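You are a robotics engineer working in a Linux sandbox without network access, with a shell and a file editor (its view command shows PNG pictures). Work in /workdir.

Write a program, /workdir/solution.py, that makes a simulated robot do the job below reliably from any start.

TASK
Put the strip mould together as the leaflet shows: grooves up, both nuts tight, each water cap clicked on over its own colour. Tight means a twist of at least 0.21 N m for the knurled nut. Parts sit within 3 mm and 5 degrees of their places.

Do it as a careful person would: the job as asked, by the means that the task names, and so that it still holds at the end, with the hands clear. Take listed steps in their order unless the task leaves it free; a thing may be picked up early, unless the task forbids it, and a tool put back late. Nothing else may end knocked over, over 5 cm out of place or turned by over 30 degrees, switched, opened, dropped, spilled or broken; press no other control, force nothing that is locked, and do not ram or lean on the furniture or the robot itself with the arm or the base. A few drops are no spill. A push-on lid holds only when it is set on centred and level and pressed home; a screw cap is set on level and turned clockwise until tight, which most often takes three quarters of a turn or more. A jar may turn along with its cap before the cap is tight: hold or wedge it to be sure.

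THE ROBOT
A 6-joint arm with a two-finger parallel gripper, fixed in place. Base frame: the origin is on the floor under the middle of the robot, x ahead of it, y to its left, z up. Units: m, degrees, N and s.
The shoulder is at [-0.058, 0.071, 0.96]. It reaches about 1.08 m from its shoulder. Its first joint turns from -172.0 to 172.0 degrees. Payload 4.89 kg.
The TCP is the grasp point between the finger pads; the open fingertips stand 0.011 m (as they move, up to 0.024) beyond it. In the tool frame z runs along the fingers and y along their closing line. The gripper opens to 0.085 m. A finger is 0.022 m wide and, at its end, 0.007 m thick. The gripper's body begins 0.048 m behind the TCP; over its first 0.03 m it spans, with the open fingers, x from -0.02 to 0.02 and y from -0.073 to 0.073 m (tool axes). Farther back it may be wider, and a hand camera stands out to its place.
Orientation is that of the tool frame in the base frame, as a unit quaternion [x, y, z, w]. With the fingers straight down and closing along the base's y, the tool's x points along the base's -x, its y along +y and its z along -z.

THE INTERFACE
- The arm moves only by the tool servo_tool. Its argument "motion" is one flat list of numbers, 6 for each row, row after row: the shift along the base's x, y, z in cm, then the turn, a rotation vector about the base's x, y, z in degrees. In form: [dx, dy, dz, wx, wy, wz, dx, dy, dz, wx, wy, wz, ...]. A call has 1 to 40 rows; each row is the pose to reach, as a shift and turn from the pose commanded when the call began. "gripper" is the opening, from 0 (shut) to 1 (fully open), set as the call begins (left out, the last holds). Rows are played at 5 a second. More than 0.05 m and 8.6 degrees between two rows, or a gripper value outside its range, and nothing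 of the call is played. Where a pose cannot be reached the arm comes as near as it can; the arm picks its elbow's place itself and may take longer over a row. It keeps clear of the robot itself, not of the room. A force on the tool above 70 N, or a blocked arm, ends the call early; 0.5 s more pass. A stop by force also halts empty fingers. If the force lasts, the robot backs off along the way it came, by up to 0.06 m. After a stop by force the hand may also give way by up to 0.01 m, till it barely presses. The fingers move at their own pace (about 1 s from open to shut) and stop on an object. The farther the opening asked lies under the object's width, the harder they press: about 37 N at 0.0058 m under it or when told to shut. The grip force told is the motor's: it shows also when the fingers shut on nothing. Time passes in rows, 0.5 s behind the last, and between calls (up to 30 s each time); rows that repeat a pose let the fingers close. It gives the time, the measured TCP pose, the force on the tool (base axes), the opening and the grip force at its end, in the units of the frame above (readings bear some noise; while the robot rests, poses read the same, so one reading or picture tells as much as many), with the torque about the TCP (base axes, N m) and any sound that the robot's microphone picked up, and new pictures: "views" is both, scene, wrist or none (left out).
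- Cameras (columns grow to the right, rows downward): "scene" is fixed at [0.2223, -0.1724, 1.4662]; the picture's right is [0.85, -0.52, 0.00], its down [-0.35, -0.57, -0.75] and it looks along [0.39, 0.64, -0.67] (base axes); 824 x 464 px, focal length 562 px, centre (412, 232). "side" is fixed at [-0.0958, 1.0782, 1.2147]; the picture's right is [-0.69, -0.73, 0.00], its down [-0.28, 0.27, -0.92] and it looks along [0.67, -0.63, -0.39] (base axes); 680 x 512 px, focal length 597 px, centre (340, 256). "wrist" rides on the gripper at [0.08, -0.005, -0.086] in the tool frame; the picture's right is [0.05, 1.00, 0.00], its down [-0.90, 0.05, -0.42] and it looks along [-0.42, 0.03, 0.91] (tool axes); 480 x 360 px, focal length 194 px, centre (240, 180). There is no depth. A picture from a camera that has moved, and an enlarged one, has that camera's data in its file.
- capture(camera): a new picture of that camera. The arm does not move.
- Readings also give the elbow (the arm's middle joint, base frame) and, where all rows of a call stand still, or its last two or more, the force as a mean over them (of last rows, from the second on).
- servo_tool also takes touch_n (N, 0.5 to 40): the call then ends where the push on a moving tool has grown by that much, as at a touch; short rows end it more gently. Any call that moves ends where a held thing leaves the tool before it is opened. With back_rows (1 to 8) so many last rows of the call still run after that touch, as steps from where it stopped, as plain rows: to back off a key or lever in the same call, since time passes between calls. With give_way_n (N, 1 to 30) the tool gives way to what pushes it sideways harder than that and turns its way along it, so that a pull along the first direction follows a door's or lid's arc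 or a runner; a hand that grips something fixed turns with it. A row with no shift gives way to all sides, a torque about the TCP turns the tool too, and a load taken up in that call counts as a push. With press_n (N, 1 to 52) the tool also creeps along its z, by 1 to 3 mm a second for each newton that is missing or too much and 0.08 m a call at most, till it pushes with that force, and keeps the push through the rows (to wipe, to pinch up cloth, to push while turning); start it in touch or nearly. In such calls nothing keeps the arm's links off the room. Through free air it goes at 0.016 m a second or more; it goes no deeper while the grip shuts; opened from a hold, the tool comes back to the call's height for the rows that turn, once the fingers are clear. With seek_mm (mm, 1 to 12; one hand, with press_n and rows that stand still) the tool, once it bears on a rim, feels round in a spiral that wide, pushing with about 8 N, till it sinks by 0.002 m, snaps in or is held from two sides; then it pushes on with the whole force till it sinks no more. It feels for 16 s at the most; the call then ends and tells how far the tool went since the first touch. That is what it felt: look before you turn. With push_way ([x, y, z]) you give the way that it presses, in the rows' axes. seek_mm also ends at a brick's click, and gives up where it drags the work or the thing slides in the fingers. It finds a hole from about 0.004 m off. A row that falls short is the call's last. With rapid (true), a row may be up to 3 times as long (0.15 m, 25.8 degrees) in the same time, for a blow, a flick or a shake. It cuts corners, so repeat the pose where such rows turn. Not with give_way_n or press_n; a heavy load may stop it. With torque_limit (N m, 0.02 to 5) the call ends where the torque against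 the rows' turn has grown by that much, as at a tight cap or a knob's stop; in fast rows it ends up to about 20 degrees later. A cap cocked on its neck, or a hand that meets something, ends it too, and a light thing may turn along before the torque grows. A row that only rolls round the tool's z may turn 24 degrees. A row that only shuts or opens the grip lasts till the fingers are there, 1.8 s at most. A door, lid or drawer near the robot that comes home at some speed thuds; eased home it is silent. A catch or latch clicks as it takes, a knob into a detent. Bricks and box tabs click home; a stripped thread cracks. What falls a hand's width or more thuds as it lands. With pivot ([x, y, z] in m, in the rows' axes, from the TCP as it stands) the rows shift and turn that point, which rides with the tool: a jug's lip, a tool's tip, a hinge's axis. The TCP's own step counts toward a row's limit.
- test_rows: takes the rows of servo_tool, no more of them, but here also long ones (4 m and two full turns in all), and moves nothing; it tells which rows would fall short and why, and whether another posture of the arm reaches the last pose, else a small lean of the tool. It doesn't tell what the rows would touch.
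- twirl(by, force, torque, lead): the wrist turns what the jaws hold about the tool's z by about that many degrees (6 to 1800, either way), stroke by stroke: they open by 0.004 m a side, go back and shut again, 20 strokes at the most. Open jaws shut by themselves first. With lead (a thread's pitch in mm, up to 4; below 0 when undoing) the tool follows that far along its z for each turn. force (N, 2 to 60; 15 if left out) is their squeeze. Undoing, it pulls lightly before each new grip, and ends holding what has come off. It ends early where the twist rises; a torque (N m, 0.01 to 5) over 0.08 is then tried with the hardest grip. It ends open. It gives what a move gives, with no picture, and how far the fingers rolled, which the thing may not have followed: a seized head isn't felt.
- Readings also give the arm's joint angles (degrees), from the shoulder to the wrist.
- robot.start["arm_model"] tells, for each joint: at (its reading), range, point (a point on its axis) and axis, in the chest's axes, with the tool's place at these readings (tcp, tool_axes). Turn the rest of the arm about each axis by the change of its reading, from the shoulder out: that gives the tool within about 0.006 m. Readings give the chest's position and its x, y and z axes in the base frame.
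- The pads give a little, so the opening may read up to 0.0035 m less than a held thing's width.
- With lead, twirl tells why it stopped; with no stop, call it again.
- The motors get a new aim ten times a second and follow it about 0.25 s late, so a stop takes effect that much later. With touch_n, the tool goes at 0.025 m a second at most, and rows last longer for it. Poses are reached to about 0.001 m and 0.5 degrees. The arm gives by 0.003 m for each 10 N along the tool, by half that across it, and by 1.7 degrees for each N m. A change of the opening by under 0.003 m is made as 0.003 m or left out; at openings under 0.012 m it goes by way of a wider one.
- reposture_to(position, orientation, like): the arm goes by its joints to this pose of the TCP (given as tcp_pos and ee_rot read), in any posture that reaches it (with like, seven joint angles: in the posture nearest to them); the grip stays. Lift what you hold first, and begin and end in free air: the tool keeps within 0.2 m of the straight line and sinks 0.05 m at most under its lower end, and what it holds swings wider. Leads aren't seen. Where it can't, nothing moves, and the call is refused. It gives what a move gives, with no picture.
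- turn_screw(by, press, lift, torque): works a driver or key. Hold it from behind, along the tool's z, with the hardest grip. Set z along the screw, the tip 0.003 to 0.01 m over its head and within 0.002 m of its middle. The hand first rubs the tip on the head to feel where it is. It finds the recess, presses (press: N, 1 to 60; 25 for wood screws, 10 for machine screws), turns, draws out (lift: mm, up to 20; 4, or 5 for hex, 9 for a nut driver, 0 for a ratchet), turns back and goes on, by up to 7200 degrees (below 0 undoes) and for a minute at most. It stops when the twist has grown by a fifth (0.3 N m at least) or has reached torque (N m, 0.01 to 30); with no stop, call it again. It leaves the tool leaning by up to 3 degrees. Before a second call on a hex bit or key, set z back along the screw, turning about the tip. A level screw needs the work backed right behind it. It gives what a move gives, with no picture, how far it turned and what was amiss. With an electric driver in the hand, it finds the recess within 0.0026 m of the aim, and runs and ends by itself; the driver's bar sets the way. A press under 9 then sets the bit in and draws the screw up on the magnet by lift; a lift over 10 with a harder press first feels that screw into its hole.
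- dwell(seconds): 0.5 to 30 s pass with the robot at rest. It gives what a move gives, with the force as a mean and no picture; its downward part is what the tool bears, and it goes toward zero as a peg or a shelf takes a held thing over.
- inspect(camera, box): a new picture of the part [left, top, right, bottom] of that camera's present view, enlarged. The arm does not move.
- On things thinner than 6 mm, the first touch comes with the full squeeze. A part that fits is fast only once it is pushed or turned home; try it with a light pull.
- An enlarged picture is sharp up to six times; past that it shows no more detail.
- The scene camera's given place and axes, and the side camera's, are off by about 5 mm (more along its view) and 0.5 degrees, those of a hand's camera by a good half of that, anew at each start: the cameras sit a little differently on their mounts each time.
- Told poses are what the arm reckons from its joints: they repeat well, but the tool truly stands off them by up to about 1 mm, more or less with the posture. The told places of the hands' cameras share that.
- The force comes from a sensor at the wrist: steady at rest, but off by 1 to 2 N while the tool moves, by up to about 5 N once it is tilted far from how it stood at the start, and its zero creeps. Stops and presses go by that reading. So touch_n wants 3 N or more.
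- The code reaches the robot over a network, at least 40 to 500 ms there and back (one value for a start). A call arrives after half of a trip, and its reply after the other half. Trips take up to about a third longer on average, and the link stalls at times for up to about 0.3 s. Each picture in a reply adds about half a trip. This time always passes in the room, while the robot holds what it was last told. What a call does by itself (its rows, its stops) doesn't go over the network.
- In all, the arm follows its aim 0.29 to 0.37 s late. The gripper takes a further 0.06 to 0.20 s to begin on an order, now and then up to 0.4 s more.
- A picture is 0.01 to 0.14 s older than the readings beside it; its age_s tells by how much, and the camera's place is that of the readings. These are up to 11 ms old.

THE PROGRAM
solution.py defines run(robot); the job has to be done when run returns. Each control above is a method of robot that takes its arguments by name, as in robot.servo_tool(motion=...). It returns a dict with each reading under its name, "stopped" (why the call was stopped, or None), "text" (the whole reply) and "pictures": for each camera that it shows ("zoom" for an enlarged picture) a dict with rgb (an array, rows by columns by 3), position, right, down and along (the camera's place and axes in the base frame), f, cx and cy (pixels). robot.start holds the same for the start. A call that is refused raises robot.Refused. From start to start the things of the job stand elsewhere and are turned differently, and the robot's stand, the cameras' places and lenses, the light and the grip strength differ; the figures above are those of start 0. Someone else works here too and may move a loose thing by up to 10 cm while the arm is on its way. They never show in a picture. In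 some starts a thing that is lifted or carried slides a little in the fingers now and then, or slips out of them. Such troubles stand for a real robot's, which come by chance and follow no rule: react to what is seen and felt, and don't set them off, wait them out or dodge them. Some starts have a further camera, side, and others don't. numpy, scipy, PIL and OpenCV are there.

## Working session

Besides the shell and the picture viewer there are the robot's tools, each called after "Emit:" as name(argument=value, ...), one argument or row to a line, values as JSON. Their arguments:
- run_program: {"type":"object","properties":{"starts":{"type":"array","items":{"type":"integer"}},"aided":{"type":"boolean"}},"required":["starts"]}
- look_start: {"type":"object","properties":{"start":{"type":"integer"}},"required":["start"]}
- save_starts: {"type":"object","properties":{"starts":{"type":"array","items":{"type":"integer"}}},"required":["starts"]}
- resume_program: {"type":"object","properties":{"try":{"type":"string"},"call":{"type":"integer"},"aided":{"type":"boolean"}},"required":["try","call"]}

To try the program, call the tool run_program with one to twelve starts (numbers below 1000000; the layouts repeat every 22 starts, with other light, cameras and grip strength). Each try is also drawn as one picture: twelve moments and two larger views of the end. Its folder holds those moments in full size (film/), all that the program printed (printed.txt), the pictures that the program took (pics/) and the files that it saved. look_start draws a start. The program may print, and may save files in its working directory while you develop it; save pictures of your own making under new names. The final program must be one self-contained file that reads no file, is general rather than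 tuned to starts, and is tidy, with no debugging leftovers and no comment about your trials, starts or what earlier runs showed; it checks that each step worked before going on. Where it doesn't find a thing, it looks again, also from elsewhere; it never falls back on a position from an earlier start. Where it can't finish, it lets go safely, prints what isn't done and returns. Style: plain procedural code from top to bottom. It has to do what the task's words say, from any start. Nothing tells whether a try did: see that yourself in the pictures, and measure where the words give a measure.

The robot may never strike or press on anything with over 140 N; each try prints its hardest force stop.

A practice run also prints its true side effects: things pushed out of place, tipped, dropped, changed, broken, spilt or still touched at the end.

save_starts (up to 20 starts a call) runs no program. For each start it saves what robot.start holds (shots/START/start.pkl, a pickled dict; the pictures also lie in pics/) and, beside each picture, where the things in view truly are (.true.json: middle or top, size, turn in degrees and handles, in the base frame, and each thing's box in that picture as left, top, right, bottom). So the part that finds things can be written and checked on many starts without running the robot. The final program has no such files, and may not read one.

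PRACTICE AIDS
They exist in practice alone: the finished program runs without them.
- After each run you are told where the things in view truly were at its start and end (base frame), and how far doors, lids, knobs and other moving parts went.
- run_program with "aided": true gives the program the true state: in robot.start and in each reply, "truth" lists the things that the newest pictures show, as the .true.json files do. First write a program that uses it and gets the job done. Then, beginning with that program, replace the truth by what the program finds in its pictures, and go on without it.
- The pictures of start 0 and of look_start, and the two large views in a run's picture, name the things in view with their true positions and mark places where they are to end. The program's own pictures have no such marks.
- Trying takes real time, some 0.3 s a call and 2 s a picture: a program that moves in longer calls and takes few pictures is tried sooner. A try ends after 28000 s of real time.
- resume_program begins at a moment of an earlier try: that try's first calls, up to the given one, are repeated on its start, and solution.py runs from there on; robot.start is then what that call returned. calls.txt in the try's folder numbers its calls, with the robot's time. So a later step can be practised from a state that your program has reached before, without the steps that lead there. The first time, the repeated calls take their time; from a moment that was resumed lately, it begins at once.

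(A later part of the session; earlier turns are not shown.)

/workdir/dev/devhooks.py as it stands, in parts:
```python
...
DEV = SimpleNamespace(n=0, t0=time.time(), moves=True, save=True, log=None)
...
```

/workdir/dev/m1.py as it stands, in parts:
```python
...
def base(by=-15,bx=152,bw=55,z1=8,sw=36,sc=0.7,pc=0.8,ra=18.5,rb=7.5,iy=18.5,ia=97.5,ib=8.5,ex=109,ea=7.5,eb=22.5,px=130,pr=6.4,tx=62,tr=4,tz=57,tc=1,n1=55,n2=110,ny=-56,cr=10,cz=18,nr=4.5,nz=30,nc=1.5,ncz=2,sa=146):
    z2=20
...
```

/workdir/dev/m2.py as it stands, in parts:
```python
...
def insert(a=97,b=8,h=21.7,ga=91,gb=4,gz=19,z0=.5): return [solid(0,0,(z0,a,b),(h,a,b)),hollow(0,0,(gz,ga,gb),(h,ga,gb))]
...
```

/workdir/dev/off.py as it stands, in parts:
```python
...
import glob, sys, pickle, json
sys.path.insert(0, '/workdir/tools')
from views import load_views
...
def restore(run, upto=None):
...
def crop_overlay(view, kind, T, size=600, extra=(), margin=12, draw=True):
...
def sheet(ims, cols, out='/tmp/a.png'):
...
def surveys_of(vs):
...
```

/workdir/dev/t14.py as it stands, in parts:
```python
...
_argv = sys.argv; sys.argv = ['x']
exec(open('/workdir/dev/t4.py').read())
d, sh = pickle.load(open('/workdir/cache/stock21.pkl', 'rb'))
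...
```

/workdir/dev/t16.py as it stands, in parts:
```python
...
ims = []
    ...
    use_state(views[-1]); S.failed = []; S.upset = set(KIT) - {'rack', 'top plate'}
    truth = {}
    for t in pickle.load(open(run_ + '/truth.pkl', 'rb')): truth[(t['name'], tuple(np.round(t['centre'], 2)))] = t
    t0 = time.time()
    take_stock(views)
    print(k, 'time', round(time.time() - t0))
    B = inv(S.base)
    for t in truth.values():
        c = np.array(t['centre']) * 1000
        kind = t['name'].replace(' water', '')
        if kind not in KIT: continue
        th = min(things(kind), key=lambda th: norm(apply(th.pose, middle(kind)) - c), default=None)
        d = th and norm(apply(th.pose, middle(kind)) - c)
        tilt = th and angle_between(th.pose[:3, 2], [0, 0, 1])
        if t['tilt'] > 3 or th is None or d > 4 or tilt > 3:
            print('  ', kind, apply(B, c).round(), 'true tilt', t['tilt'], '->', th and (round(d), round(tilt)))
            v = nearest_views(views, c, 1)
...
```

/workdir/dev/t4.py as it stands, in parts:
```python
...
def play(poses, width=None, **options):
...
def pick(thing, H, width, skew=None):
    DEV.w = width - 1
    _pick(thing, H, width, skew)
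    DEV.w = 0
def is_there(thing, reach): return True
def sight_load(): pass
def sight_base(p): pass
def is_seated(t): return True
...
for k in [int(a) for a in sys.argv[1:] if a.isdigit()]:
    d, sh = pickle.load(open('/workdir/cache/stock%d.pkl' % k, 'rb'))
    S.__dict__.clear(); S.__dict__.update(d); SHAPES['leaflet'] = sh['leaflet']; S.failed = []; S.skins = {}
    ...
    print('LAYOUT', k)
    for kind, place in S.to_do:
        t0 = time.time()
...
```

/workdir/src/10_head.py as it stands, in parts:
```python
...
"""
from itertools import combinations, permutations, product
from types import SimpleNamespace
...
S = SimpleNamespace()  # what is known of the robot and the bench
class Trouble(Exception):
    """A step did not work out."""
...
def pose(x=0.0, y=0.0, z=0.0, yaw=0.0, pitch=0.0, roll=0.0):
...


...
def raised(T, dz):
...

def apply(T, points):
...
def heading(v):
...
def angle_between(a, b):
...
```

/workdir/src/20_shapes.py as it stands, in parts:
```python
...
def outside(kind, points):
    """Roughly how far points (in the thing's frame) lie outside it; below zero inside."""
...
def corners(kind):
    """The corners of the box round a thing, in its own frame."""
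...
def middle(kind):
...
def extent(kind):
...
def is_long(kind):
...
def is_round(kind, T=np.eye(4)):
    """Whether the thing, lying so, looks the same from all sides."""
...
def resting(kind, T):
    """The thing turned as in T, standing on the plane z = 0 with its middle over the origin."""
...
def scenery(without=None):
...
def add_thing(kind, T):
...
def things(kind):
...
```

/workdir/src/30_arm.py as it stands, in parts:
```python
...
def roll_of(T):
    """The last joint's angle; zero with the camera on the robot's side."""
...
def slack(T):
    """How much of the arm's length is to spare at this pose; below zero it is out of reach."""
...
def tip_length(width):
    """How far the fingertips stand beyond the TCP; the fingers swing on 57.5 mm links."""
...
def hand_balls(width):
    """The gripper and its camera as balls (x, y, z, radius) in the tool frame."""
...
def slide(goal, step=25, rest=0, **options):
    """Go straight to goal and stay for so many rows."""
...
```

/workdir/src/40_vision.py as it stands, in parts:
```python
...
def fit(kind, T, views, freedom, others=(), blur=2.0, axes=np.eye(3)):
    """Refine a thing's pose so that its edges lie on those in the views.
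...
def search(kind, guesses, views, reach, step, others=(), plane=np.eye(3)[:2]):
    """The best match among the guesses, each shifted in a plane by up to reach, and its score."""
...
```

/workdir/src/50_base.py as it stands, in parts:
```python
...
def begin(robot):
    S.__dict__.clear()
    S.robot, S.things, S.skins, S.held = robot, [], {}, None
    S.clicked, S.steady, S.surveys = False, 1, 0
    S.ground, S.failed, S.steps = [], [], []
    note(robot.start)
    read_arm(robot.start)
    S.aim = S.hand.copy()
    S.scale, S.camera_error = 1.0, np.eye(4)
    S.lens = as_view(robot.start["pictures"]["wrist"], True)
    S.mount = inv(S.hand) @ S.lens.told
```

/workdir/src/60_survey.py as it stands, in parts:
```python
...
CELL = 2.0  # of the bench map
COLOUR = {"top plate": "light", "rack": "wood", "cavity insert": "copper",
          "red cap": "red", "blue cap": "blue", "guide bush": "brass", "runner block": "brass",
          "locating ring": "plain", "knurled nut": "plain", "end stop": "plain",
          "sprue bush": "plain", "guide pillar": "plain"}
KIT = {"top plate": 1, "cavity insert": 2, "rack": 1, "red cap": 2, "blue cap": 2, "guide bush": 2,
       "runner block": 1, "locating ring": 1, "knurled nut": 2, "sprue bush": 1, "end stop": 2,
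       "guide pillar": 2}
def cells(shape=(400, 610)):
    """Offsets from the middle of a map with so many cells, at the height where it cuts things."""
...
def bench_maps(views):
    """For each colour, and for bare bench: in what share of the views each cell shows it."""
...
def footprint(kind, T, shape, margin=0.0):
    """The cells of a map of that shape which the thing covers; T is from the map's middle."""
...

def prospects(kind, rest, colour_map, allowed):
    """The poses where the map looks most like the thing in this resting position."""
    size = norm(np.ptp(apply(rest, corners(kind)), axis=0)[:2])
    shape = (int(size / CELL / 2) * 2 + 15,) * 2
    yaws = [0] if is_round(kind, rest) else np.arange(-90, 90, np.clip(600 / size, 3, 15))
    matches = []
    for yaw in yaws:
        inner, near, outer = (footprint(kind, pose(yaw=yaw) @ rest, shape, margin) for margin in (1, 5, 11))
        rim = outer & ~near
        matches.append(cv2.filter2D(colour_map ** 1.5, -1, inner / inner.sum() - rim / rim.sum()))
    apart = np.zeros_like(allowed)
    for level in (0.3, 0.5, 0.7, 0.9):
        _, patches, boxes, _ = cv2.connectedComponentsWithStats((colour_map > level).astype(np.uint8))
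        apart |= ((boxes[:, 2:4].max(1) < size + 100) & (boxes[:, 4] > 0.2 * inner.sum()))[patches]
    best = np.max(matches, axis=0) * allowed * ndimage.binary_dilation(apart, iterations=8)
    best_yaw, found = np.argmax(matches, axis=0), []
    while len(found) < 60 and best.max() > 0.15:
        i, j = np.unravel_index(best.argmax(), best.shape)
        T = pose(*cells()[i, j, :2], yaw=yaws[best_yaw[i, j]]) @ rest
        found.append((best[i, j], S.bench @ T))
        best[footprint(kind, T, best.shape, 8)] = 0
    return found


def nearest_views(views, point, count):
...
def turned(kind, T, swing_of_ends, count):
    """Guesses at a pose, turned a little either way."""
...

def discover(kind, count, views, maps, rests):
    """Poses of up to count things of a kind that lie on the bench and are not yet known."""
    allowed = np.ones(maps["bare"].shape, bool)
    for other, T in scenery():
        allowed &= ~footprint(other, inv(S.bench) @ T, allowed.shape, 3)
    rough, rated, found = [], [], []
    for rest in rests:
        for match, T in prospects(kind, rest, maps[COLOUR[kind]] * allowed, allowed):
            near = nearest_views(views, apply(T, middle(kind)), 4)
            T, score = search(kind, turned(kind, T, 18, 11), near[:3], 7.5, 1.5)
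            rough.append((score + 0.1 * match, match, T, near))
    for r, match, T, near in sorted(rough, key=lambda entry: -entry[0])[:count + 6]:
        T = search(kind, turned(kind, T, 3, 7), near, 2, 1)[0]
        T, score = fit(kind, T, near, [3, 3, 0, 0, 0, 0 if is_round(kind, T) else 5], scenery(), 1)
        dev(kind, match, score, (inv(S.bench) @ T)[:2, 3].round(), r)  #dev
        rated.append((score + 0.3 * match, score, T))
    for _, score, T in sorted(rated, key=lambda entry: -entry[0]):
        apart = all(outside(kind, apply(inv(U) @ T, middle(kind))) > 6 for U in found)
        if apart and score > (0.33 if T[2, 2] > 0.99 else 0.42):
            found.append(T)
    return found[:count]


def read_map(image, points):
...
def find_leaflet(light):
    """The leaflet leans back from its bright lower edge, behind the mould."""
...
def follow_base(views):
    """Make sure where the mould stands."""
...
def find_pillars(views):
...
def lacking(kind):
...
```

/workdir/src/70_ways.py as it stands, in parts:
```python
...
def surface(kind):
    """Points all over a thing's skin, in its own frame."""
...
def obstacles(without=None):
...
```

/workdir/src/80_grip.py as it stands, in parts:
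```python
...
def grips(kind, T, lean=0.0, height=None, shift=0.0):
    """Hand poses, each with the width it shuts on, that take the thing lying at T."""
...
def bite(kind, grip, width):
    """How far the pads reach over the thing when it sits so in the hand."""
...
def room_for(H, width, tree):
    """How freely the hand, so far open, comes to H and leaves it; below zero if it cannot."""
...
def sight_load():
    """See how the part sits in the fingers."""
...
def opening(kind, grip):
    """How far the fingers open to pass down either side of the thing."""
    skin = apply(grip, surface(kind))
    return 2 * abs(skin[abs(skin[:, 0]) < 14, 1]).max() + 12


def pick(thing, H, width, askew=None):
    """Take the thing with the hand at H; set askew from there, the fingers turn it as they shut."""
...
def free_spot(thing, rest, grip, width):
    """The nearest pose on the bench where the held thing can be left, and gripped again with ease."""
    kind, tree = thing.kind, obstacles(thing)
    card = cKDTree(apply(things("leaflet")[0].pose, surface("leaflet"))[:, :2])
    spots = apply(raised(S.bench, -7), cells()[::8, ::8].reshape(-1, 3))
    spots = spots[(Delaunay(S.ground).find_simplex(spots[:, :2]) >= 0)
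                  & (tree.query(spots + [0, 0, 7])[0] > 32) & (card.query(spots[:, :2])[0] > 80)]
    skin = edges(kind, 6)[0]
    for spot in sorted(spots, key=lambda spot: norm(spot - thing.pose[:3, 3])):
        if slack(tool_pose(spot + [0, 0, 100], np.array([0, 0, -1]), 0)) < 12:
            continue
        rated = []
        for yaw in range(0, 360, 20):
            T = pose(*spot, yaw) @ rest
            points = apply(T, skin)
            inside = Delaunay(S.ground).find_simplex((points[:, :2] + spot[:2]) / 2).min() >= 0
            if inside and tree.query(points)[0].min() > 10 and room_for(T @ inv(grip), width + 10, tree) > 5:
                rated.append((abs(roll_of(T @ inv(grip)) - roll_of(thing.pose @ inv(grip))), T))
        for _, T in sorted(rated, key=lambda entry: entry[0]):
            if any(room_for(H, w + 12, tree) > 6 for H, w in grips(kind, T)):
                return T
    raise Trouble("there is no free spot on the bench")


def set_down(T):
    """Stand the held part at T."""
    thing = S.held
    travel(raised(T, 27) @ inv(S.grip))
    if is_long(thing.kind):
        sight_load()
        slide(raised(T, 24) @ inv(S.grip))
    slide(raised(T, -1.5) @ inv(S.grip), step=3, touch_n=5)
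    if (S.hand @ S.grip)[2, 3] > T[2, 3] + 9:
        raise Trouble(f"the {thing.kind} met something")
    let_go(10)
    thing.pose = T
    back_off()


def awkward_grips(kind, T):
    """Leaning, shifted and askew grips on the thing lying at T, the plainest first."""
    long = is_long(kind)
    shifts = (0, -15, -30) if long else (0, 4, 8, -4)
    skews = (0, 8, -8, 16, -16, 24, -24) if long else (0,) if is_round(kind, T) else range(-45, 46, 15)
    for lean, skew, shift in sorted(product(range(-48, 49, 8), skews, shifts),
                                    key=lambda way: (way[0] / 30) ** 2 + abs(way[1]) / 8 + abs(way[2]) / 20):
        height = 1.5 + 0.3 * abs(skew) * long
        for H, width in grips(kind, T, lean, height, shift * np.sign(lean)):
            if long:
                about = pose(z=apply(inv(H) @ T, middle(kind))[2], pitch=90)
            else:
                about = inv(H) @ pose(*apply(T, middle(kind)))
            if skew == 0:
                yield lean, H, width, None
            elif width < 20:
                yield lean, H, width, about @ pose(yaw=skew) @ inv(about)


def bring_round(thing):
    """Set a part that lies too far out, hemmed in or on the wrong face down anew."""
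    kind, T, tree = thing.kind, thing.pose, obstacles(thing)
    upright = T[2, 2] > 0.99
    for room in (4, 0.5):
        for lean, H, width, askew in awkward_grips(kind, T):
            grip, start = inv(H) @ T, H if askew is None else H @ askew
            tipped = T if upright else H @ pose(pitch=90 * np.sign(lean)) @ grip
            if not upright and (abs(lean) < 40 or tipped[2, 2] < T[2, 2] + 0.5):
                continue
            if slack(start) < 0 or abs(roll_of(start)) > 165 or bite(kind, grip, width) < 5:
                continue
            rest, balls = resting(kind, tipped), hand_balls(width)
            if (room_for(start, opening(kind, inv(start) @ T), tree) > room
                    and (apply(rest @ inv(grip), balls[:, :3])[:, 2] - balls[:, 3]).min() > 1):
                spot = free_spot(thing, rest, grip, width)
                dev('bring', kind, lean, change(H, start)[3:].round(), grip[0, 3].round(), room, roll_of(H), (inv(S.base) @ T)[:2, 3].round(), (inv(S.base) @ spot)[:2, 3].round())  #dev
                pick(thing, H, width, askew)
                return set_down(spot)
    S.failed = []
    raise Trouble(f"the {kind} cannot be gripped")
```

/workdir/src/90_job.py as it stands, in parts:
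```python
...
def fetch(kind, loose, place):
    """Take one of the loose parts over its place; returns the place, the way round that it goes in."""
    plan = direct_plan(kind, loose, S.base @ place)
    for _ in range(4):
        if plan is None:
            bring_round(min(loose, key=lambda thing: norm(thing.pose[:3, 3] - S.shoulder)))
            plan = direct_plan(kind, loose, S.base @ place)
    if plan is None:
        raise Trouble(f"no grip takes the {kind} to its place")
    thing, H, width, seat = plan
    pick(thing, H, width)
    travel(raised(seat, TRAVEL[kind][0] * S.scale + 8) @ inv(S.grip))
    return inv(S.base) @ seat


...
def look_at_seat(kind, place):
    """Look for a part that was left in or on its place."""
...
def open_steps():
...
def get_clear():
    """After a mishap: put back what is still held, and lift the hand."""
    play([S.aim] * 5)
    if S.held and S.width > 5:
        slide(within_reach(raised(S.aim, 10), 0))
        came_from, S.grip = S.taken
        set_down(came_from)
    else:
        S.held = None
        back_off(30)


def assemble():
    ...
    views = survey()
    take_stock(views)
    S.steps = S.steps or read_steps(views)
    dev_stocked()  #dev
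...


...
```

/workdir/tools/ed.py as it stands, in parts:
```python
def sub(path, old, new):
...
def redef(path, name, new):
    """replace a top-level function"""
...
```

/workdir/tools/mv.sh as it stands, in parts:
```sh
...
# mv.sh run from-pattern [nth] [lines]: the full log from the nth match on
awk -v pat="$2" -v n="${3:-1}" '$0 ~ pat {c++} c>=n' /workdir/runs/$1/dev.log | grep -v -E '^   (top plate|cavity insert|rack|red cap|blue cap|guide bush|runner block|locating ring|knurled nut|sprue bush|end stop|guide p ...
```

```bash
cd /workdir && python3 - <<'EOF'
import sys; sys.path.insert(0,'/workdir/tools')
from ed import *
redef('60_survey.py', 'prospects', '''
def prospects(kind, rest, maps):
    """Where the map, outside the known things, looks most like the thing in this resting position."""
    card = apply(inv(things("leaflet")[0].pose) @ S.bench, cells())
    allowed = (abs(card[..., 0]) > extent("leaflet")[0] / 2 - 10) | (card[..., 1] < 0)
    for other, T in scenery():
        allowed &= ~footprint(other, inv(S.bench) @ T, allowed.shape, 3)
    colour_map = maps[COLOUR[kind]] * allowed
    size = norm(np.ptp(apply(rest, corners(kind)), axis=0)[:2])
    shape = (int(size / CELL / 2) * 2 + 15,) * 2
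    yaws = [0] if is_round(kind, rest) else np.arange(-90, 90, np.clip(600 / size, 3, 15))
    matches = []
    for yaw in yaws:
        inner, near, outer = (footprint(kind, pose(yaw=yaw) @ rest, shape, margin) for margin in (1, 5, 11))
        rim = outer & ~near
        matches.append(cv2.filter2D(colour_map ** 1.5, -1, inner / inner.sum() - rim / rim.sum()))
    apart = np.zeros_like(allowed)
    for level in (0.3, 0.5, 0.7, 0.9):
        _, patches, boxes, _ = cv2.connectedComponentsWithStats((colour_map > level).astype(np.uint8))
        apart |= ((boxes[:, 2:4].max(1) < size + 100) & (boxes[:, 4] > 0.2 * inner.sum()))[patches]
    best = np.max(matches, axis=0) * allowed * ndimage.binary_dilation(apart, iterations=8)
    best_yaw, found = np.argmax(matches, axis=0), []
    while len(found) < 60 and best.max() > 0.15:
        i, j = np.unravel_index(best.argmax(), best.shape)
        T = pose(*cells()[i, j, :2], yaw=yaws[best_yaw[i, j]]) @ rest
        found.append((best[i, j], S.bench @ T))
        best[footprint(kind, T, best.shape, 8)] = 0
    return found
''')
redef('60_survey.py', 'discover', '''
def admit(kind, rated):
    """Take the best rated poses, clear of what is known already, for the parts that are lacking."""
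    for _, T in sorted(rated, key=lambda entry: -entry[0]):
        centre = apply(T, middle(kind))
        if lacking(kind) and all(norm(centre - apply(U, middle(other))) > 12
                                 and outside(other, apply(inv(U), centre)) > 3 for other, U in scenery()):
            add_thing(kind, T)


def find_upright(kind, views, maps):
    """Find the lacking things of a kind that stand on the bench."""
    rough, rated = [], []
    for match, T in prospects(kind, resting(kind, pose()), maps):
        near = nearest_views(views, apply(T, middle(kind)), 4)
        T, score = search(kind, turned(kind, T, 18, 11), near[:3], 7.5, 1.5)
        rough.append((score + 0.1 * match, match, T, near))
    for r, match, T, near in sorted(rough, key=lambda entry: -entry[0])[:lacking(kind) + 6]:
        T = search(kind, turned(kind, T, 3, 7), near, 2, 1)[0]
        T, score = fit(kind, T, near, [3, 3, 0, 0, 0, 0 if is_round(kind) else 5], scenery(), 1)
        dev(kind, match, score, (inv(S.bench) @ T)[:2, 3].round(), r)  #dev
        if score > 0.33:
            rated.append((score + 0.3 * match, T))
    admit(kind, rated)


def on_any_face(kind, guess, views):
    """Mark and pose of a part near the guess, whichever face it lies on; a round one may lean."""
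    centre, others, rated = apply(guess, middle(kind)), scenery(), []
    near = nearest_views(views, centre, 3)
    yaws = heading(guess[:, 0]) + np.arange(-5, 6) if is_long(kind) else np.arange(0, 180, 9)
    for roll in (0, 180, 90, -90) + ((72, -72, 58, -58) if is_round(kind) else ()):
        rest, leans = resting(kind, pose(roll=roll)), roll % 90 != 0
        guesses = [pose(*centre[:2], S.table, yaw) @ rest for yaw in yaws[:1 if is_round(kind, rest) else None]]
        T = search(kind, guesses, near, 18, 1.5, others)[0]
        T = search(kind, turned(kind, T, 3, 7), near, 2, 1, others)[0]
        freedom = [3, 3, leans, 5 * leans, 5 * leans, 0 if is_round(kind, T) else 5]
        T, score = fit(kind, T, near, freedom, others, 1 + leans)
        rated.append((score + (0.09 if roll == 0 else -0.04 * leans), T))
    dev('faces', kind, (inv(S.base) @ guess)[:2, 3].round(), [round(float(r[0]), 2) for r in rated])  #dev
    return max(rated, key=lambda entry: entry[0])


def find_fallen(kind, views, maps):
    """Find the loose parts of a kind anew, allowing that they have fallen over."""
    found = [thing for thing in things(kind) if not thing.fitted and thing.pose[2, 3] < S.table + 2]
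    S.things = [thing for thing in S.things if not any(thing is other for other in found)]
    rest = resting(kind, pose(roll=90))
    guesses = [thing.pose for thing in found]
    near_mishap = sorted(prospects(kind, rest, maps),
                         key=lambda entry: norm(entry[1][:2, 3] - S.mishap) / 400 - entry[0])
    guesses += [T for _, T in near_mishap[:5]]
    if len(found) < lacking(kind) and not is_long(kind):
        guesses += [pose(*S.mishap + step, S.table) @ rest for step in product((-32, 0, 32), repeat=2)]
    rated = [on_any_face(kind, guess, views) for guess in guesses]
    admit(kind, [entry for entry in rated if entry[0] > 0.42])
''')
redef('60_survey.py', 'take_stock', '''
def take_stock(views, upset=None):
    """Find the mould, the leaflet, the loose parts and whatever else lies about.

    upset: the kind of part with which something has just gone wrong.
    """
    S.things = [thing for thing in S.things if thing.fitted or thing.kind == "leaflet"]
    follow_base(views)
    if not things("leaflet"):
        find_leaflet(bench_maps(views)["light"])
    maps = bench_maps(views)
    for kind in KIT:
        if kind == "guide pillar":
            find_pillars(views)
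        if lacking(kind):
            find_upright(kind, views, maps)
    for kind in KIT:
        if kind not in ("rack", "top plate") and (lacking(kind) or kind == upset):
            find_fallen(kind, views, maps)
    known = np.zeros(maps["bare"].shape, bool)
    for kind, T in scenery():
        known |= footprint(kind, inv(S.bench) @ T, known.shape, 45 if kind == "leaflet" else 12)
    rest = ndimage.binary_opening((maps["bare"] < 0.15) & ~known, iterations=2)
    _, patches, boxes, _ = cv2.connectedComponentsWithStats(rest.astype(np.uint8))
    small = (boxes[:, 2:4].max(1) * CELL < 250)[patches] & ndimage.binary_erosion(rest)
    S.clutter = np.vstack([apply(raised(S.bench, z), cells()[small]) for z in (-3, 5, 13)])
    S.ground += [thing.pose[:2, 3] for thing in S.things]
    dev('STOCK lacking', {kind: lacking(kind) for kind in KIT if lacking(kind)}, [(t.kind, round(t.pose[2, 2], 1)) for t in S.things[2:] if t.pose[2, 2] < 0.99 and t.kind != 'leaflet'])  #dev
''')
sub('50_base.py', "    S.aim = S.hand.copy()\n    S.scale,", "    S.aim, S.mishap = S.hand.copy(), S.hand[:2, 3]\n    S.scale,")
sub('90_job.py', "    play([S.aim] * 5)\n    if S.held and", "    play([S.aim] * 5)\n    S.mishap = apply(S.hand, [0, 0, 20])[:2]\n    if S.held and")
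sub('90_job.py', "    take_stock(views)\n    S.steps =", "    take_stock(views, next((kind for kind, _ in open_steps()), None))\n    S.steps =")

redef('80_grip.py', 'awkward_grips', '''
def awkward_grips(kind, T):
    """Leaning, shifted and askew grips on the thing lying at T, the plainest first."""
    long, upright = is_long(kind), T[2, 2] > 0.99
    shifts = (0, -15, -30) if long else (0, 4, 8, -4)
    skews = (0, 8, -8, 16, -16, 24, -24) if long else range(-45, 46, 15)
    if is_round(kind) or not upright:
        skews = (0,)
    lowest = 1.5 if upright else max(1.5, apply(resting(kind, T), middle(kind))[2] - 13)
    for lean, skew, shift in sorted(product(range(-48, 49, 8), skews, shifts),
                                    key=lambda way: (way[0] / 30) ** 2 + abs(way[1]) / 8 + abs(way[2]) / 20):
        for H, width in grips(kind, T, lean, lowest + 0.3 * abs(skew) * long, shift * np.sign(lean)):
            if long:
                about = pose(z=apply(inv(H) @ T, middle(kind))[2], pitch=90)
            else:
                about = inv(H) @ pose(*apply(T, middle(kind)))
            if skew == 0:
                yield H, width, None
            elif width < 20:
                yield H, width, about @ pose(yaw=skew) @ inv(about)


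def righted(kind, T, H):
    """The part, held at H, tipped with the hand toward upright; None if this grip gains nothing.

    A long part on its side has to go by way of its end.
    """
    def uprightness(U):
        return U[2, 2] - 0.6 * abs(U[2, 1]) * is_long(kind)

    tilt = angle_between(T[:3, 2], [0, 0, 1])
    for turn in (tilt, -tilt, 90, -90):
        tipped = H @ pose(pitch=turn)
        U = tipped @ inv(H) @ T
        rests = abs(U[2, :3]).max() > 0.999 or is_round(kind) and abs(U[2, 2]) < 0.03
        if tipped[2, 2] < -0.6 and rests and (U[2, 2] > 0.99 or uprightness(U) > uprightness(T) + 0.5):
            return resting(kind, U)


def regrips(kind, T, tree, room):
    """The grips with so much room by which the part at T can be set down anew, and how it rests then."""
    for H, width, askew in awkward_grips(kind, T):
        grip, start = inv(H) @ T, H if askew is None else H @ askew
        if slack(start) < 0 or abs(roll_of(start)) > 165 or bite(kind, grip, width) < 5:
            continue
        rest, balls = righted(kind, T, H), hand_balls(width)
        if (rest is not None and room_for(start, opening(kind, inv(start) @ T), tree) > room
                and (apply(rest @ inv(grip), balls[:, :3])[:, 2] - balls[:, 3]).min() > 1):
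            yield H, width, askew, rest
''')
redef('80_grip.py', 'bring_round', '''
def bring_round(thing):
    """Set a part that lies too far out, hemmed in or on the wrong face down anew."""
    kind, T, tree = thing.kind, thing.pose, obstacles(thing)
    for room in (4, 0.5):
        for H, width, askew, rest in islice(regrips(kind, T, tree, room), 3):
            spot = free_spot(thing, rest, inv(H) @ T, width)
            if spot is not None:
                dev('bring', kind, angle_between(H[:3, 2], [0, 0, -1]), askew is not None, room, roll_of(H), (inv(S.base) @ T)[:2, 3].round(), (inv(S.base) @ spot)[:2, 3].round(), T[2, :3].round(1), spot[2, :3].round(1))  #dev
                pick(thing, H, width, askew)
                return set_down(spot)
    S.failed = []
    raise Trouble(f"the {kind} cannot be gripped")
''')
sub('80_grip.py', '''            if any(room_for(H, w + 12, tree) > 6 for H, w in grips(kind, T)):
                return T
    raise Trouble("there is no free spot on the bench")
''', '''            if any((room_for(H, w + 12, tree) > 6 for H, w in grips(kind, T)) if T[2, 2] > 0.99
                   else regrips(kind, T, tree, 6)):
                return T
''')
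sub('80_grip.py', '''    if is_long(thing.kind):
        sight_load()
        slide(raised(T, 24)''', '''    if extent(thing.kind).max() > 50:
        sight_load()
        slide(raised(T, 24)''')
sub('10_head.py', 'import combinations, permutations', 'import combinations, islice, permutations')
EOF
./build.sh
cat > dev/t18.py <<'EOF'
"""false flips: on_any_face on upright parts"""
exec(open('/workdir/dev/off.py').read())
last = []
def dev(*a): last[:] = a
for run_ in sys.argv[1:]:
    _, vs = restore(run_)
    views = surveys_of(vs)[0]; del vs
    d, sh = pickle.load(open(run_ + '/stock.pkl', 'rb')); S.__dict__.update(d); S.skins = {}
    al = list(S.things); out = []
    for th in al:
        if th.kind in ('base', 'leaflet', 'rack', 'top plate', 'guide pillar'): continue
        S.things = [t for t in al if t is not th]
        on_any_face(th.kind, th.pose, views)
        sc = last[-1]; j = 1 + int(np.argmax(sc[1:]))
        out.append((round(sc[0] - sc[j], 2), th.kind, j, sc[0]))
    print(run_[-12:], sorted(out)[:5], flush=True)
EOF
(python3 dev/t18.py runs/014_start{9,11,13,14,16} > /tmp/o1.txt &) ; python3 dev/t18.py runs/014_start{18,19,20,21,39}; sleep 20; cat /tmp/o1.txt
```

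```text
/014_start18 [(0.03, 'cavity insert', 1, 0.69), (0.03, 'cavity insert', 1, 0.72), (0.06, 'runner block', 1, 0.74), (0.09, 'end stop', 1, 0.68), (0.09, 'end stop', 1, 0.7)]
/014_start19 [(0.08, 'cavity insert', 1, 0.75), (0.09, 'end stop', 1, 0.72), (0.09, 'end stop', 1, 0.83), (0.09, 'locating ring', 1, 0.92), (0.12, 'cavity insert', 1, 0.78)]
/014_start20 [(-0.01, 'runner block', 1, 0.8), (0.09, 'end stop', 1, 0.77), (0.09, 'end stop', 1, 0.85), (0.09, 'locating ring', 1, 0.77), (0.11, 'cavity insert', 1, 0.84)]
/014_start21 [(0.07, 'cavity insert', 1, 0.8), (0.07, 'runner block', 1, 0.81), (0.08, 'cavity insert', 1, 0.82), (0.09, 'end stop', 1, 0.78), (0.09, 'end stop', 1, 0.81)]
/014_start39 [(0.06, 'cavity insert', 1, 0.74), (0.08, 'cavity insert', 1, 0.85), (0.09, 'end stop', 1, 0.74), (0.09, 'end stop', 1, 0.81), (0.09, 'locating ring', 1, 0.87)]
s/014_start9 [(0.05, 'cavity insert', 1, 0.81), (0.06, 'cavity insert', 1, 0.77), (0.09, 'end stop', 1, 0.7), (0.09, 'end stop', 1, 0.75), (0.09, 'locating ring', 1, 0.83)]
/014_start11 [(0.03, 'cavity insert', 1, 0.81), (0.03, 'runner block', 1, 0.75), (0.07, 'cavity insert', 1, 0.77), (0.09, 'end stop', 1, 0.7), (0.09, 'end stop', 1, 0.76)]
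/014_start13 [(0.07, 'cavity insert', 1, 0.77), (0.07, 'cavity insert', 1, 0.86), (0.09, 'end stop', 1, 0.77), (0.09, 'end stop', 1, 0.78), (0.09, 'locating ring', 1, 0.84)]
/014_start14 [(0.08, 'runner block', 1, 0.8), (0.09, 'end stop', 1, 0.74), (0.09, 'end stop', 1, 0.78), (0.09, 'locating ring', 1, 0.73), (0.11, 'cavity insert', 1, 0.7)]
/014_start16 [(0.04, 'cavity insert', 1, 0.82), (0.06, 'runner block', 1, 0.76), (0.09, 'end stop', 1, 0.7), (0.09, 'end stop', 1, 0.79), (0.09, 'locating ring', 1, 0.85)]
```

```bash
cd /workdir && python3 - <<'EOF'
import sys; sys.path.insert(0,'/workdir/tools')
from ed import *
sub('60_survey.py', '''        rated.append((score + (0.09 if roll == 0 else -0.04 * leans), T))
''', '''        unlikely = 0.04 * leans + 0.12 * (roll == 180 and not is_round(kind)) - 0.09 * (roll == 0)
        rated.append((score - unlikely, T))
''')
s = open('dev/t16.py').read()
s = s[:s.index("    truth = {}")] + '''    t0 = time.time()
    S.mishap = things('rack')[0].pose[:2, 3] + S.base[:2, 0] * 15
    take_stock(views)
    maps = bench_maps(views)
    for kind in KIT:
        if kind not in ('rack', 'top plate', 'guide pillar'): find_fallen(kind, views, maps)
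    print(k, 'time', round(time.time() - t0), {kind: lacking(kind) for kind in KIT if lacking(kind)})
    for th in S.things[2:]:
        if th.pose[2, 2] < 0.99 and th.kind != 'leaflet':
            ims.append(crop_overlay(nearest_views(views, th.pose[:3, 3], 1)[0], th.kind, th.pose, 170, margin=15))
            cv2.putText(ims[-1], '%d %s %d' % (k, th.kind[:7], angle_between(th.pose[:3, 2], [0, 0, 1])), (3, 160), 0, 0.45, (0, 255, 255))
sheet(ims, 9)
'''
open('dev/t16.py','w').write(s)
EOF
timeout 570 python3 dev/t16.py 0 3 12 16 | sed 's/np.float64//g' | cut -c1-250
```

```text
(no output)
```

View /tmp/a.png

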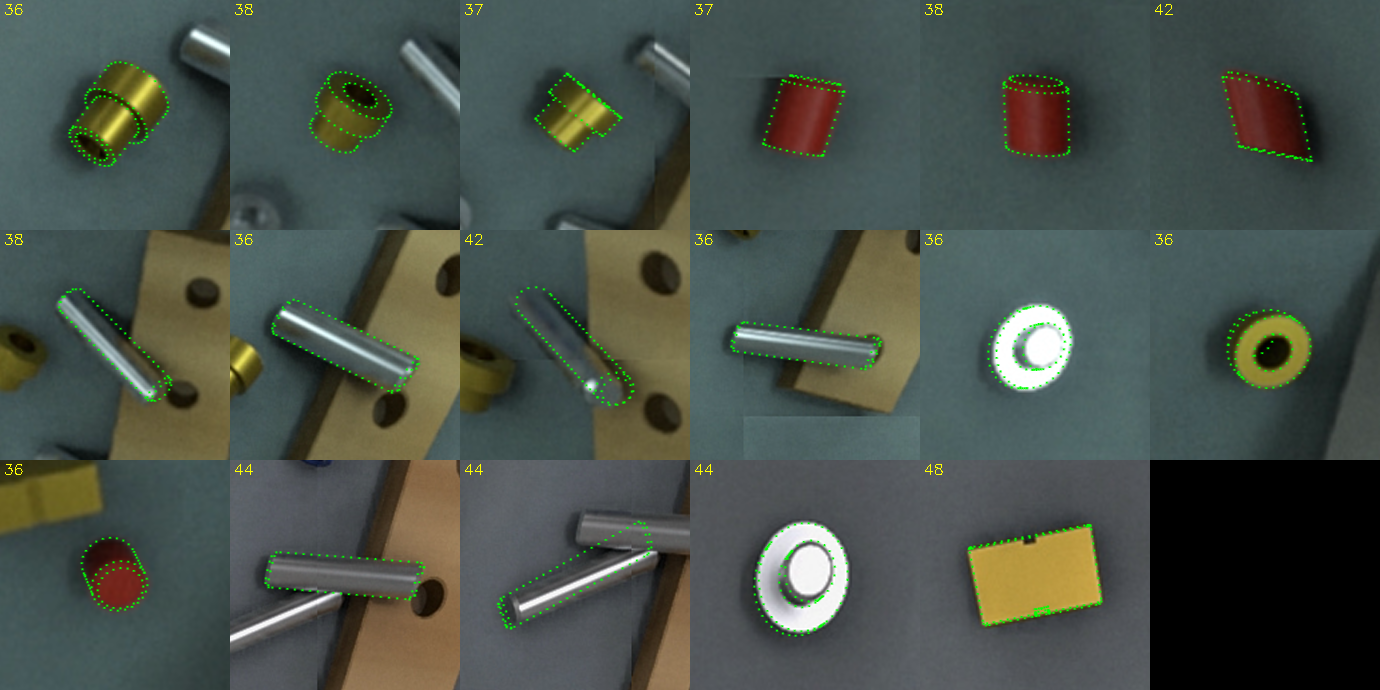

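```bash
cd /workdir && sed -i "s#^sheet(ims, 9)#sheet(ims, 9, '/tmp/f%s.png' % sys.argv[1])#; s#    for th in S.things\[2:\]:#    S.steps = read_steps(views); dev_save('/workdir/cache/fallen%d.pkl' % k)\n    for th in S.things[2:]:#" dev/t16.py && (python3 -u dev/t16.py 0 3 > /tmp/o1.txt 2>&1 &  python3 -u dev/t16.py 12 16 > /tmp/o2.txt 2>&1; wait); cat /tmp/o1.txt /tmp/o2.txt | sed 's/np.float64//g' | cut -c1-250; python3 -c "
import cv2, numpy as np
cv2.imwrite('/tmp/a.png', np.vstack([cv2.imread('/tmp/f0.png'), cv2.imread('/tmp/f12.png')]))"
```

```text
Still running in the background as job /tmp/bash_jobs.1000/c317b24a1066 (pid 25111).
```

```bash
cat /tmp/o1.txt /tmp/o2.txt | sed 's/np.float64//g' | cut -c1-250; top -bn1 | head -12; free -m
```

```text
    STOCK lacking {'sprue bush': 1} [('runner block', (0.0)), ('guide pillar', (0.5)), ('guide pillar', (0.0))]
0 time 432 {}
    STOCK lacking {'guide pillar': 1} [('cavity insert', (0.0)), ('runner block', (0.0)), ('guide pillar', (0.4))]
    STOCK lacking {} [('guide bush', (0.0)), ('sprue bush', (-1.0)), ('guide pillar', (0.6)), ('guide pillar', (0.5))]
12 time 444 {}
Traceback (most recent call last):
  File "/workdir/dev/t16.py", line 21, in <module>
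    ims.append(crop_overlay(nearest_views(views, th.pose[:3, 3], 1)[0], th.kind, th.pose, 170, margin=15))
                            ~~~~~~~~~~~~~~~~~~~~~~~~~~~~~~~~~~~~~~~^^^
IndexError: list index out of range
top - 21:15:04 up  5:50,  0 users,  load average: 1.03, 1.51, 1.34
Tasks: 83 total, 2 running, 81 sleep, 0 d-sleep, 0 stopped, 0 zombie
%Cpu(s): 50.0 us,  0.0 sy,  0.0 ni, 47.5 id,  0.0 wa,  0.0 hi,  0.0 si,  2.5 st 
MiB Mem :   3984.7 total,   3245.1 free,    643.1 used,    332.3 buff/cache     
MiB Swap:      0.0 total,      0.0 free,      0.0 used.   3341.6 avail Mem 

  PID USER      PR  NI    VIRT    RES    SHR S  %CPU  %MEM     TIME+ COMMAND
25115 agent     20   0  708312 324864  58516 R  99.1   8.0  11:06.54 python3.13
    1 root      10 -10   65564  13744  10048 S   0.0   0.3   1:43.39 process_a+
    2 root      20   0       0      0      0 S   0.0   0.0   0:00.00 kthreadd
    3 root      20   0       0      0      0 S   0.0   0.0   0:00.00 pool_work+
    4 root       0 -20       0      0      0 I   0.0   0.0   0:00.00 kworker/R+
               total        used        free      shared  buff/cache   available
Mem:            3984         643        3245          13         332        3341
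Swap:              0           0           0
```

```bash
cd /workdir; cat /tmp/o1.txt | sed 's/np.float64//g' | cut -c1-250 | tail -3; python3 - <<'EOF'
exec(open('/workdir/dev/off.py').read())
for k in (0,3,12):
    d, sh = pickle.load(open('/workdir/cache/fallen%d.pkl' % k, 'rb')); S.__dict__.update(d)
    print(k, [(t.kind, (inv(S.base) @ t.pose)[:2,3].round().tolist(), round(angle_between(t.pose[:3,2],[0,0,1]))) for t in S.things[2:] if t.pose[2,2] < 0.99])
EOF
```

```text
0 time 432 {}
    STOCK lacking {'guide pillar': 1} [('cavity insert', (0.0)), ('runner block', (0.0)), ('guide pillar', (0.4))]
3 time 378 {'guide pillar': 1}
0 [('runner block', [381.0, -153.0], 90), ('guide pillar', [300.0, 23.0], 61), ('guide pillar', [280.0, -8.0], 90), ('cavity insert', [-177.0, -156.0], 90), ('red cap', [416.0, -79.0], 180), ('blue cap', [241.0, -168.0], 180), ('guide bush', [272.0, -220.0], 180), ('sprue bush', [371.0, -243.0], 64)]
3 [('cavity insert', [-273.0, -118.0], 90), ('runner block', [-384.0, -202.0], 90), ('guide pillar', [291.0, -57.0], 64), ('red cap', [292.0, 50.0], 180), ('sprue bush', [365.0, -61.0], 180)]
12 [('guide bush', [280.0, -51.0], 90), ('sprue bush', [316.0, -20.0], 180), ('guide pillar', [271.0, -11.0], 55), ('guide pillar', [249.0, -80.0], 58), ('locating ring', [252.0, 71.0], 71)]
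```

View /tmp/f0.png

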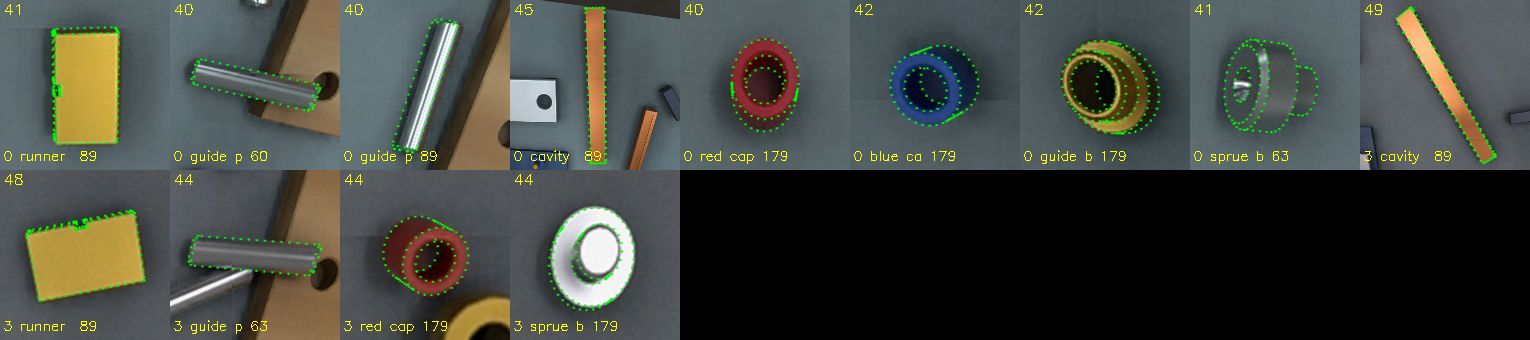

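```bash
cd /workdir && python3 - <<'EOF'
import sys; sys.path.insert(0,'/workdir/tools')
from ed import *
redef('60_survey.py', 'admit', '''
def admit(kind, rated, views):
    """Take the best rated poses, in plain sight and clear of known things, for the lacking parts."""
    for _, T in sorted(rated, key=lambda entry: -entry[0]):
        centre = apply(T, middle(kind))
        apart = all(norm(centre - apply(U, middle(other))) > 12 and outside(other, apply(inv(U), centre)) > 3
                    for other, U in scenery())
        if lacking(kind) and apart and len(nearest_views(views, centre, 2)) == 2:
            add_thing(kind, T)
''')
sub('60_survey.py', "            rated.append((score + 0.3 * match, T))\n    admit(kind, rated)", "            rated.append((score + 0.3 * match, T))\n    admit(kind, rated, views)")
sub('60_survey.py', "    admit(kind, [entry for entry in rated if entry[0] > 0.42])", '''    admit(kind, [(mark + 0.15 * read_map(maps[COLOUR[kind]], apply(T, surface(kind))).mean(), T)
                 for mark, T in rated if mark > 0.42], views)''')
s = open('dev/t4.py').read()
s = s.replace("'/workdir/cache/stock%d.pkl' % k", "'/workdir/cache/%s%d.pkl' % ('fallen' if '-f' in sys.argv else 'stock', k)").replace("in S.to_do:", "in getattr(S, 'to_do', None) or S.steps:")
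open('dev/t4.py','w').write(s)
EOF
(python3 -u dev/t4.py -f 0 > /tmp/o1.txt 2>&1 &  python3 -u dev/t4.py -f 3 12 > /tmp/o2.txt 2>&1; wait); cat /tmp/o1.txt /tmp/o2.txt | cut -c1-200
```

```text
LAYOUT 0
    bring runner block 40.0 False 4 -126.01 [ 381. -153.] [ 375. -143.] [0. 1. 0.] [0. 0. 1.]
    bring cavity insert 40.0 False 4 -144.69 [-177. -156.] [-177. -167.] [0. 1. 0.] [1. 0. 0.]
    bring cavity insert 40.0 False 4 -112.71 [-177. -167.] [-169. -127.] [1. 0. 0.] [0. 0. 1.]
   cavity insert time 12.8
    bring cavity insert 24.0 False 4 -131.29 [-247.  -45.] [-201.  -95.] [0. 0. 1.] [ 0. -0.  1.]
    plan 12 6.71
  TROUBLE guide pillar [-130.    0.] the guide pillar cannot be gripped ['put_in', 'fetch', 'bring_round']
  TROUBLE guide pillar [130.   0.] the guide pillar cannot be gripped ['put_in', 'fetch', 'bring_round']
    plan 6 10.82
    bring guide bush 40.0 False 4 -9.22 [ 272. -220.] [ 283. -216.] [ 0.  0. -1.] [ 0.9 -0.5 -0. ]
    bring guide bush 40.0 False 4 -9.77 [ 283. -216.] [ 279. -207.] [ 0.9 -0.5 -0. ] [-0. -0.  1.]
    bring sprue bush 16.0 False 4 72.14 [ 371. -243.] [ 327. -175.] [0.  0.9 0.4] [-0. -0.  1.]
    bring knurled nut 32.0 False 4 -13.85 [-283.   37.] [-185.  -79.] [0. 0. 1.] [-0. -0.  1.]
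    bring red cap 48.0 False 4 -7.85 [416. -79.] [408. -88.] [ 0.  0. -1.] [ 1.  -0.3 -0. ]
    bring red cap 48.0 False 4 -7.4 [408. -88.] [407. -79.] [ 1.  -0.3 -0. ] [-0.  0.  1.]
   red cap time 10.2
    bring blue cap 48.0 False 4 0.82 [ 241. -168.] [ 248. -184.] [ 0.  0. -1.] [ 1.  -0.3 -0. ]
    bring blue cap 48.0 False 4 0.56 [ 248. -184.] [ 247. -191.] [ 1.  -0.3 -0. ] [-0.  0.  1.]
   blue cap time 5.4
    bring red cap 32.0 False 4 -161.11 [-311.  -16.] [-217. -111.] [0. 0. 1.] [0. 0. 1.]
   red cap time 5.2
  rows 3165
LAYOUT 3
    bring runner block 40.0 False 4 41.13 [-384. -202.] [-377. -190.] [ 0. -1.  0.] [0. 0. 1.]
   cavity insert time 9.6
    bring cavity insert 40.0 False 4 7.9 [-273. -118.] [-275. -105.] [ 0. -1.  0.] [ 1. -0. -0.]
    bring cavity insert 40.0 False 4 -22.12 [-275. -105.] [-281. -111.] [ 1. -0. -0.] [-0.  0.  1.]
    bring end stop 24.0 False 4 14.49 [-429.   31.] [-361.  -46.] [0. 0. 1.] [0. 0. 1.]
Traceback (most recent call last):
  File "/workdir/dev/t4.py", line 38, in <module>
    put_in(kind, place)
    ~~~~~~^^^^^^^^^^^^^
  File "/workdir/src/90_job.py", line 145, in put_in
    look_at_seat(kind, place)
    ~~~~~~~~~~~~^^^^^^^^^^^^^
  File "/workdir/src/90_job.py", line 134, in look_at_seat
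    views.append(picture_of(kind, raised(seat, depth / 2), 12 + depth / 2))
                 ~~~~~~~~~~^^^^^^^^^^^^^^^^^^^^^^^^^^^^^^^^^^^^^^^^^^^^^^^
  File "/workdir/src/80_grip.py", line 47, in picture_of
    return look(apply(T, box + np.sign(box - middle(kind)) * margin), 4 if is_long(kind) else 1)
  File "/workdir/src/40_vision.py", line 71, in look
    S.lens.told = S.hand @ S.mount
    ^^^^^^
AttributeError: 'types.SimpleNamespace' object has no attribute 'lens'
```

```bash
cd /workdir && python3 - <<'EOF'
import sys; sys.path.insert(0,'/workdir/tools')
from ed import *
redef('80_grip.py', 'awkward_grips', '''
def awkward_grips(kind, T):
    """Leaning, shifted and askew grips on the thing lying at T, the plainest first."""
    long, upright = is_long(kind), T[2, 2] > 0.99
    shifts = (0, -15, -30) if extent(kind).max() > 50 else (0, 4, 8, -4)
    skews = (0, 8, -8, 16, -16, 24, -24) if long else range(-45, 46, 15)
    if is_round(kind) or not upright:
        skews = (0,)
    halfway = apply(resting(kind, T), middle(kind))[2]
    heights = (1.5,) if upright or halfway < 15 else (halfway - 13, halfway + 1)
    for lean, skew, shift, height in sorted(product(range(-48, 49, 8), skews, shifts, heights), key=lambda way:
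                                            (way[0] / 30) ** 2 + abs(way[1]) / 8 + abs(way[2]) / 20):
        for H, width in grips(kind, T, lean, height + 0.3 * abs(skew) * long, shift * np.sign(lean)):
            if long:
                about = pose(z=apply(inv(H) @ T, middle(kind))[2], pitch=90)
            else:
                about = inv(H) @ pose(*apply(T, middle(kind)))
            if skew == 0:
                yield H, width, None
            elif width < 20:
                yield H, width, about @ pose(yaw=skew) @ inv(about)
''')
sub('80_grip.py', '1]).max() + 12', '1]).max() + 10')
s = open('dev/t4.py').read()
s = s.replace("def sight_load(): pass", "def sight_load(): pass\ndef look_at_seat(*a): pass")
s = s.replace("    DEV.w = width - 1\n", "    DEV.w = width - 1\n    if thing.pose[2,2] < 0.99: print('      bite', round(bite(thing.kind, inv(H) @ thing.pose, width)), apply(inv(H) @ thing.pose, middle(thing.kind)).round() - [0,0,round(tip_length(width))])\n")
open('dev/t4.py','w').write(s)
EOF
(python3 -u dev/t4.py -f 0 > /tmp/o1.txt 2>&1 &  python3 -u dev/t4.py -f 3 12 > /tmp/o2.txt 2>&1; wait); cat /tmp/o1.txt /tmp/o2.txt | grep -v "time\|plan " | cut -c1-120; tail -3 runs/018_start0/calls.txt runs/018_start12/calls.txt | cut -c1-100
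```

```text
LAYOUT 0
    bring runner block 40.0 False 4 -126.01 [ 381. -153.] [ 375. -143.] [0. 1. 0.] [0. 0. 1.]
      bite 21 [ 1. -0.  1.]
    bring cavity insert 40.0 False 4 -144.69 [-177. -156.] [-177. -167.] [0. 1. 0.] [1. 0. 0.]
      bite 28 [-0.  0.  0.]
    bring cavity insert 40.0 False 4 -112.71 [-177. -167.] [-169. -127.] [1. 0. 0.] [0. 0. 1.]
      bite 36 [-4. -0. -4.]
    bring cavity insert 24.0 False 4 -131.29 [-247.  -45.] [-201.  -95.] [0. 0. 1.] [ 0. -0.  1.]
  TROUBLE guide pillar [-130.    0.] the guide pillar cannot be gripped ['put_in', 'fetch', 'bring_round']
  TROUBLE guide pillar [130.   0.] the guide pillar cannot be gripped ['put_in', 'fetch', 'bring_round']
    bring guide bush 40.0 False 4 -9.22 [ 272. -220.] [ 283. -216.] [ 0.  0. -1.] [ 0.9 -0.5 -0. ]
      bite 6 [ 1.  0. -1.]
    bring guide bush 40.0 False 4 -9.77 [ 283. -216.] [ 279. -207.] [ 0.9 -0.5 -0. ] [-0. -0.  1.]
      bite 15 [5. 0. 0.]
    bring sprue bush 16.0 False 0.5 72.14 [ 371. -243.] [ 327. -175.] [0.  0.9 0.4] [-0. -0.  1.]
      bite 17 [ 2. -0. -5.]
    bring knurled nut 32.0 False 4 -13.85 [-283.   37.] [-185.  -79.] [0. 0. 1.] [-0. -0.  1.]
    bring red cap 48.0 False 4 -7.85 [416. -79.] [408. -88.] [ 0.  0. -1.] [ 1.  -0.3 -0. ]
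      bite 6 [-1. -0.  1.]
    bring red cap 48.0 False 4 -7.4 [408. -88.] [407. -79.] [ 1.  -0.3 -0. ] [-0.  0.  1.]
      bite 6 [-1.  0.  1.]
    bring blue cap 48.0 False 4 0.82 [ 241. -168.] [ 248. -184.] [ 0.  0. -1.] [ 1.  -0.3 -0. ]
      bite 6 [-1.  0.  1.]
    bring blue cap 48.0 False 4 0.56 [ 248. -184.] [ 247. -191.] [ 1.  -0.3 -0. ] [-0.  0.  1.]
      bite 6 [-1.  0.  1.]
    bring red cap 32.0 False 4 -161.11 [-311.  -16.] [-217. -111.] [0. 0. 1.] [0. 0. 1.]
  rows 3165
LAYOUT 3
    bring runner block 40.0 False 4 41.13 [-384. -202.] [-377. -190.] [ 0. -1.  0.] [0. 0. 1.]
      bite 21 [ 1. -0.  1.]
    bring cavity insert 40.0 False 4 7.9 [-273. -118.] [-275. -105.] [ 0. -1.  0.] [ 1. -0. -0.]
      bite 28 [ 0. -0.  0.]
    bring cavity insert 40.0 False 4 -22.12 [-275. -105.] [-281. -111.] [ 1. -0. -0.] [-0.  0.  1.]
      bite 36 [-4. -0. -4.]
    bring end stop 24.0 False 4 14.49 [-429.   31.] [-361.  -46.] [0. 0. 1.] [0. 0. 1.]
  TROUBLE guide pillar [-130.    0.] the guide pillar cannot be gripped ['put_in', 'fetch', 'bring_round']
  TROUBLE guide pillar [130.   0.] the guide pillar cannot be gripped ['put_in', 'fetch', 'bring_round']
    bring sprue bush 40.0 False 4 -22.28 [365. -61.] [355. -52.] [ 0.  0. -1.] [-1.  0. -0.]
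      bite 5 [-1. -0. -2.]
    bring sprue bush 40.0 False 4 -47.03 [355. -52.] [359. -63.] [-1.  0. -0.] [ 0. -0.  1.]
      bite 15 [-2.  0. -2.]
  TROUBLE blue cap [ 55. -56.] the blue cap cannot be gripped ['put_in', 'fetch', 'bring_round']
    bring red cap 48.0 False 4 -102.07 [292.  50.] [304.  52.] [ 0.  0. -1.] [-0.3 -1.  -0. ]
      bite 6 [-1.  0.  1.]
  TROUBLE red cap [110. -56.] the red cap cannot be gripped ['put_in', 'fetch', 'bring_round']
  rows 2240
LAYOUT 12
    bring cavity insert 16.0 False 4 -149.15 [-275.   65.] [-217.   17.] [0. 0. 1.] [0. 0. 1.]
    bring end stop 8.0 False 4 155.36 [-422. -102.] [-345. -111.] [0. 0. 1.] [0. 0. 1.]
    bring end stop 24.0 False 4 -151.13 [-428.  -48.] [-329.  -79.] [0. 0. 1.] [ 0. -0.  1.]
    bring guide pillar 24.0 False 0.5 -49.43 [249. -80.] [ 295. -111.] [0.2 0.8 0.5] [-0. -0.  1.]
      bite 6 [11. -0. 11.]
    bring guide pillar 16.0 False 4 -78.0 [271. -11.] [327. -63.] [ 0.  -0.8  0.6] [-0.  0.  1.]
      bite 5 [13. -0.  8.]
    bring guide bush 40.0 False 4 30.62 [280. -51.] [279. -47.] [ 0. -1.  0.] [-0.  0.  1.]
      bite 17 [-2. -0. -2.]
    bring sprue bush 40.0 False 4 -13.22 [316. -20.] [321. -10.] [ 0.  0. -1.] [-1.   0.3 -0. ]
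      bite 6 [-1. -0. -1.]
    bring sprue bush 40.0 False 4 -127.34 [321. -10.] [327. -15.] [-1.   0.3 -0. ] [0. 0. 1.]
      bite 13 [ 4. -0.  1.]
  TROUBLE locating ring [0. 0.] the locating ring cannot be gripped ['put_in', 'fetch', 'bring_round']
  TROUBLE red cap [-53. -54.] the red cap cannot be gripped ['put_in', 'fetch', 'bring_round']
  TROUBLE red cap [107. -54.] the red cap cannot be gripped ['put_in', 'fetch', 'bring_round']
  rows 2522tail: option used in invalid context -- 3
```

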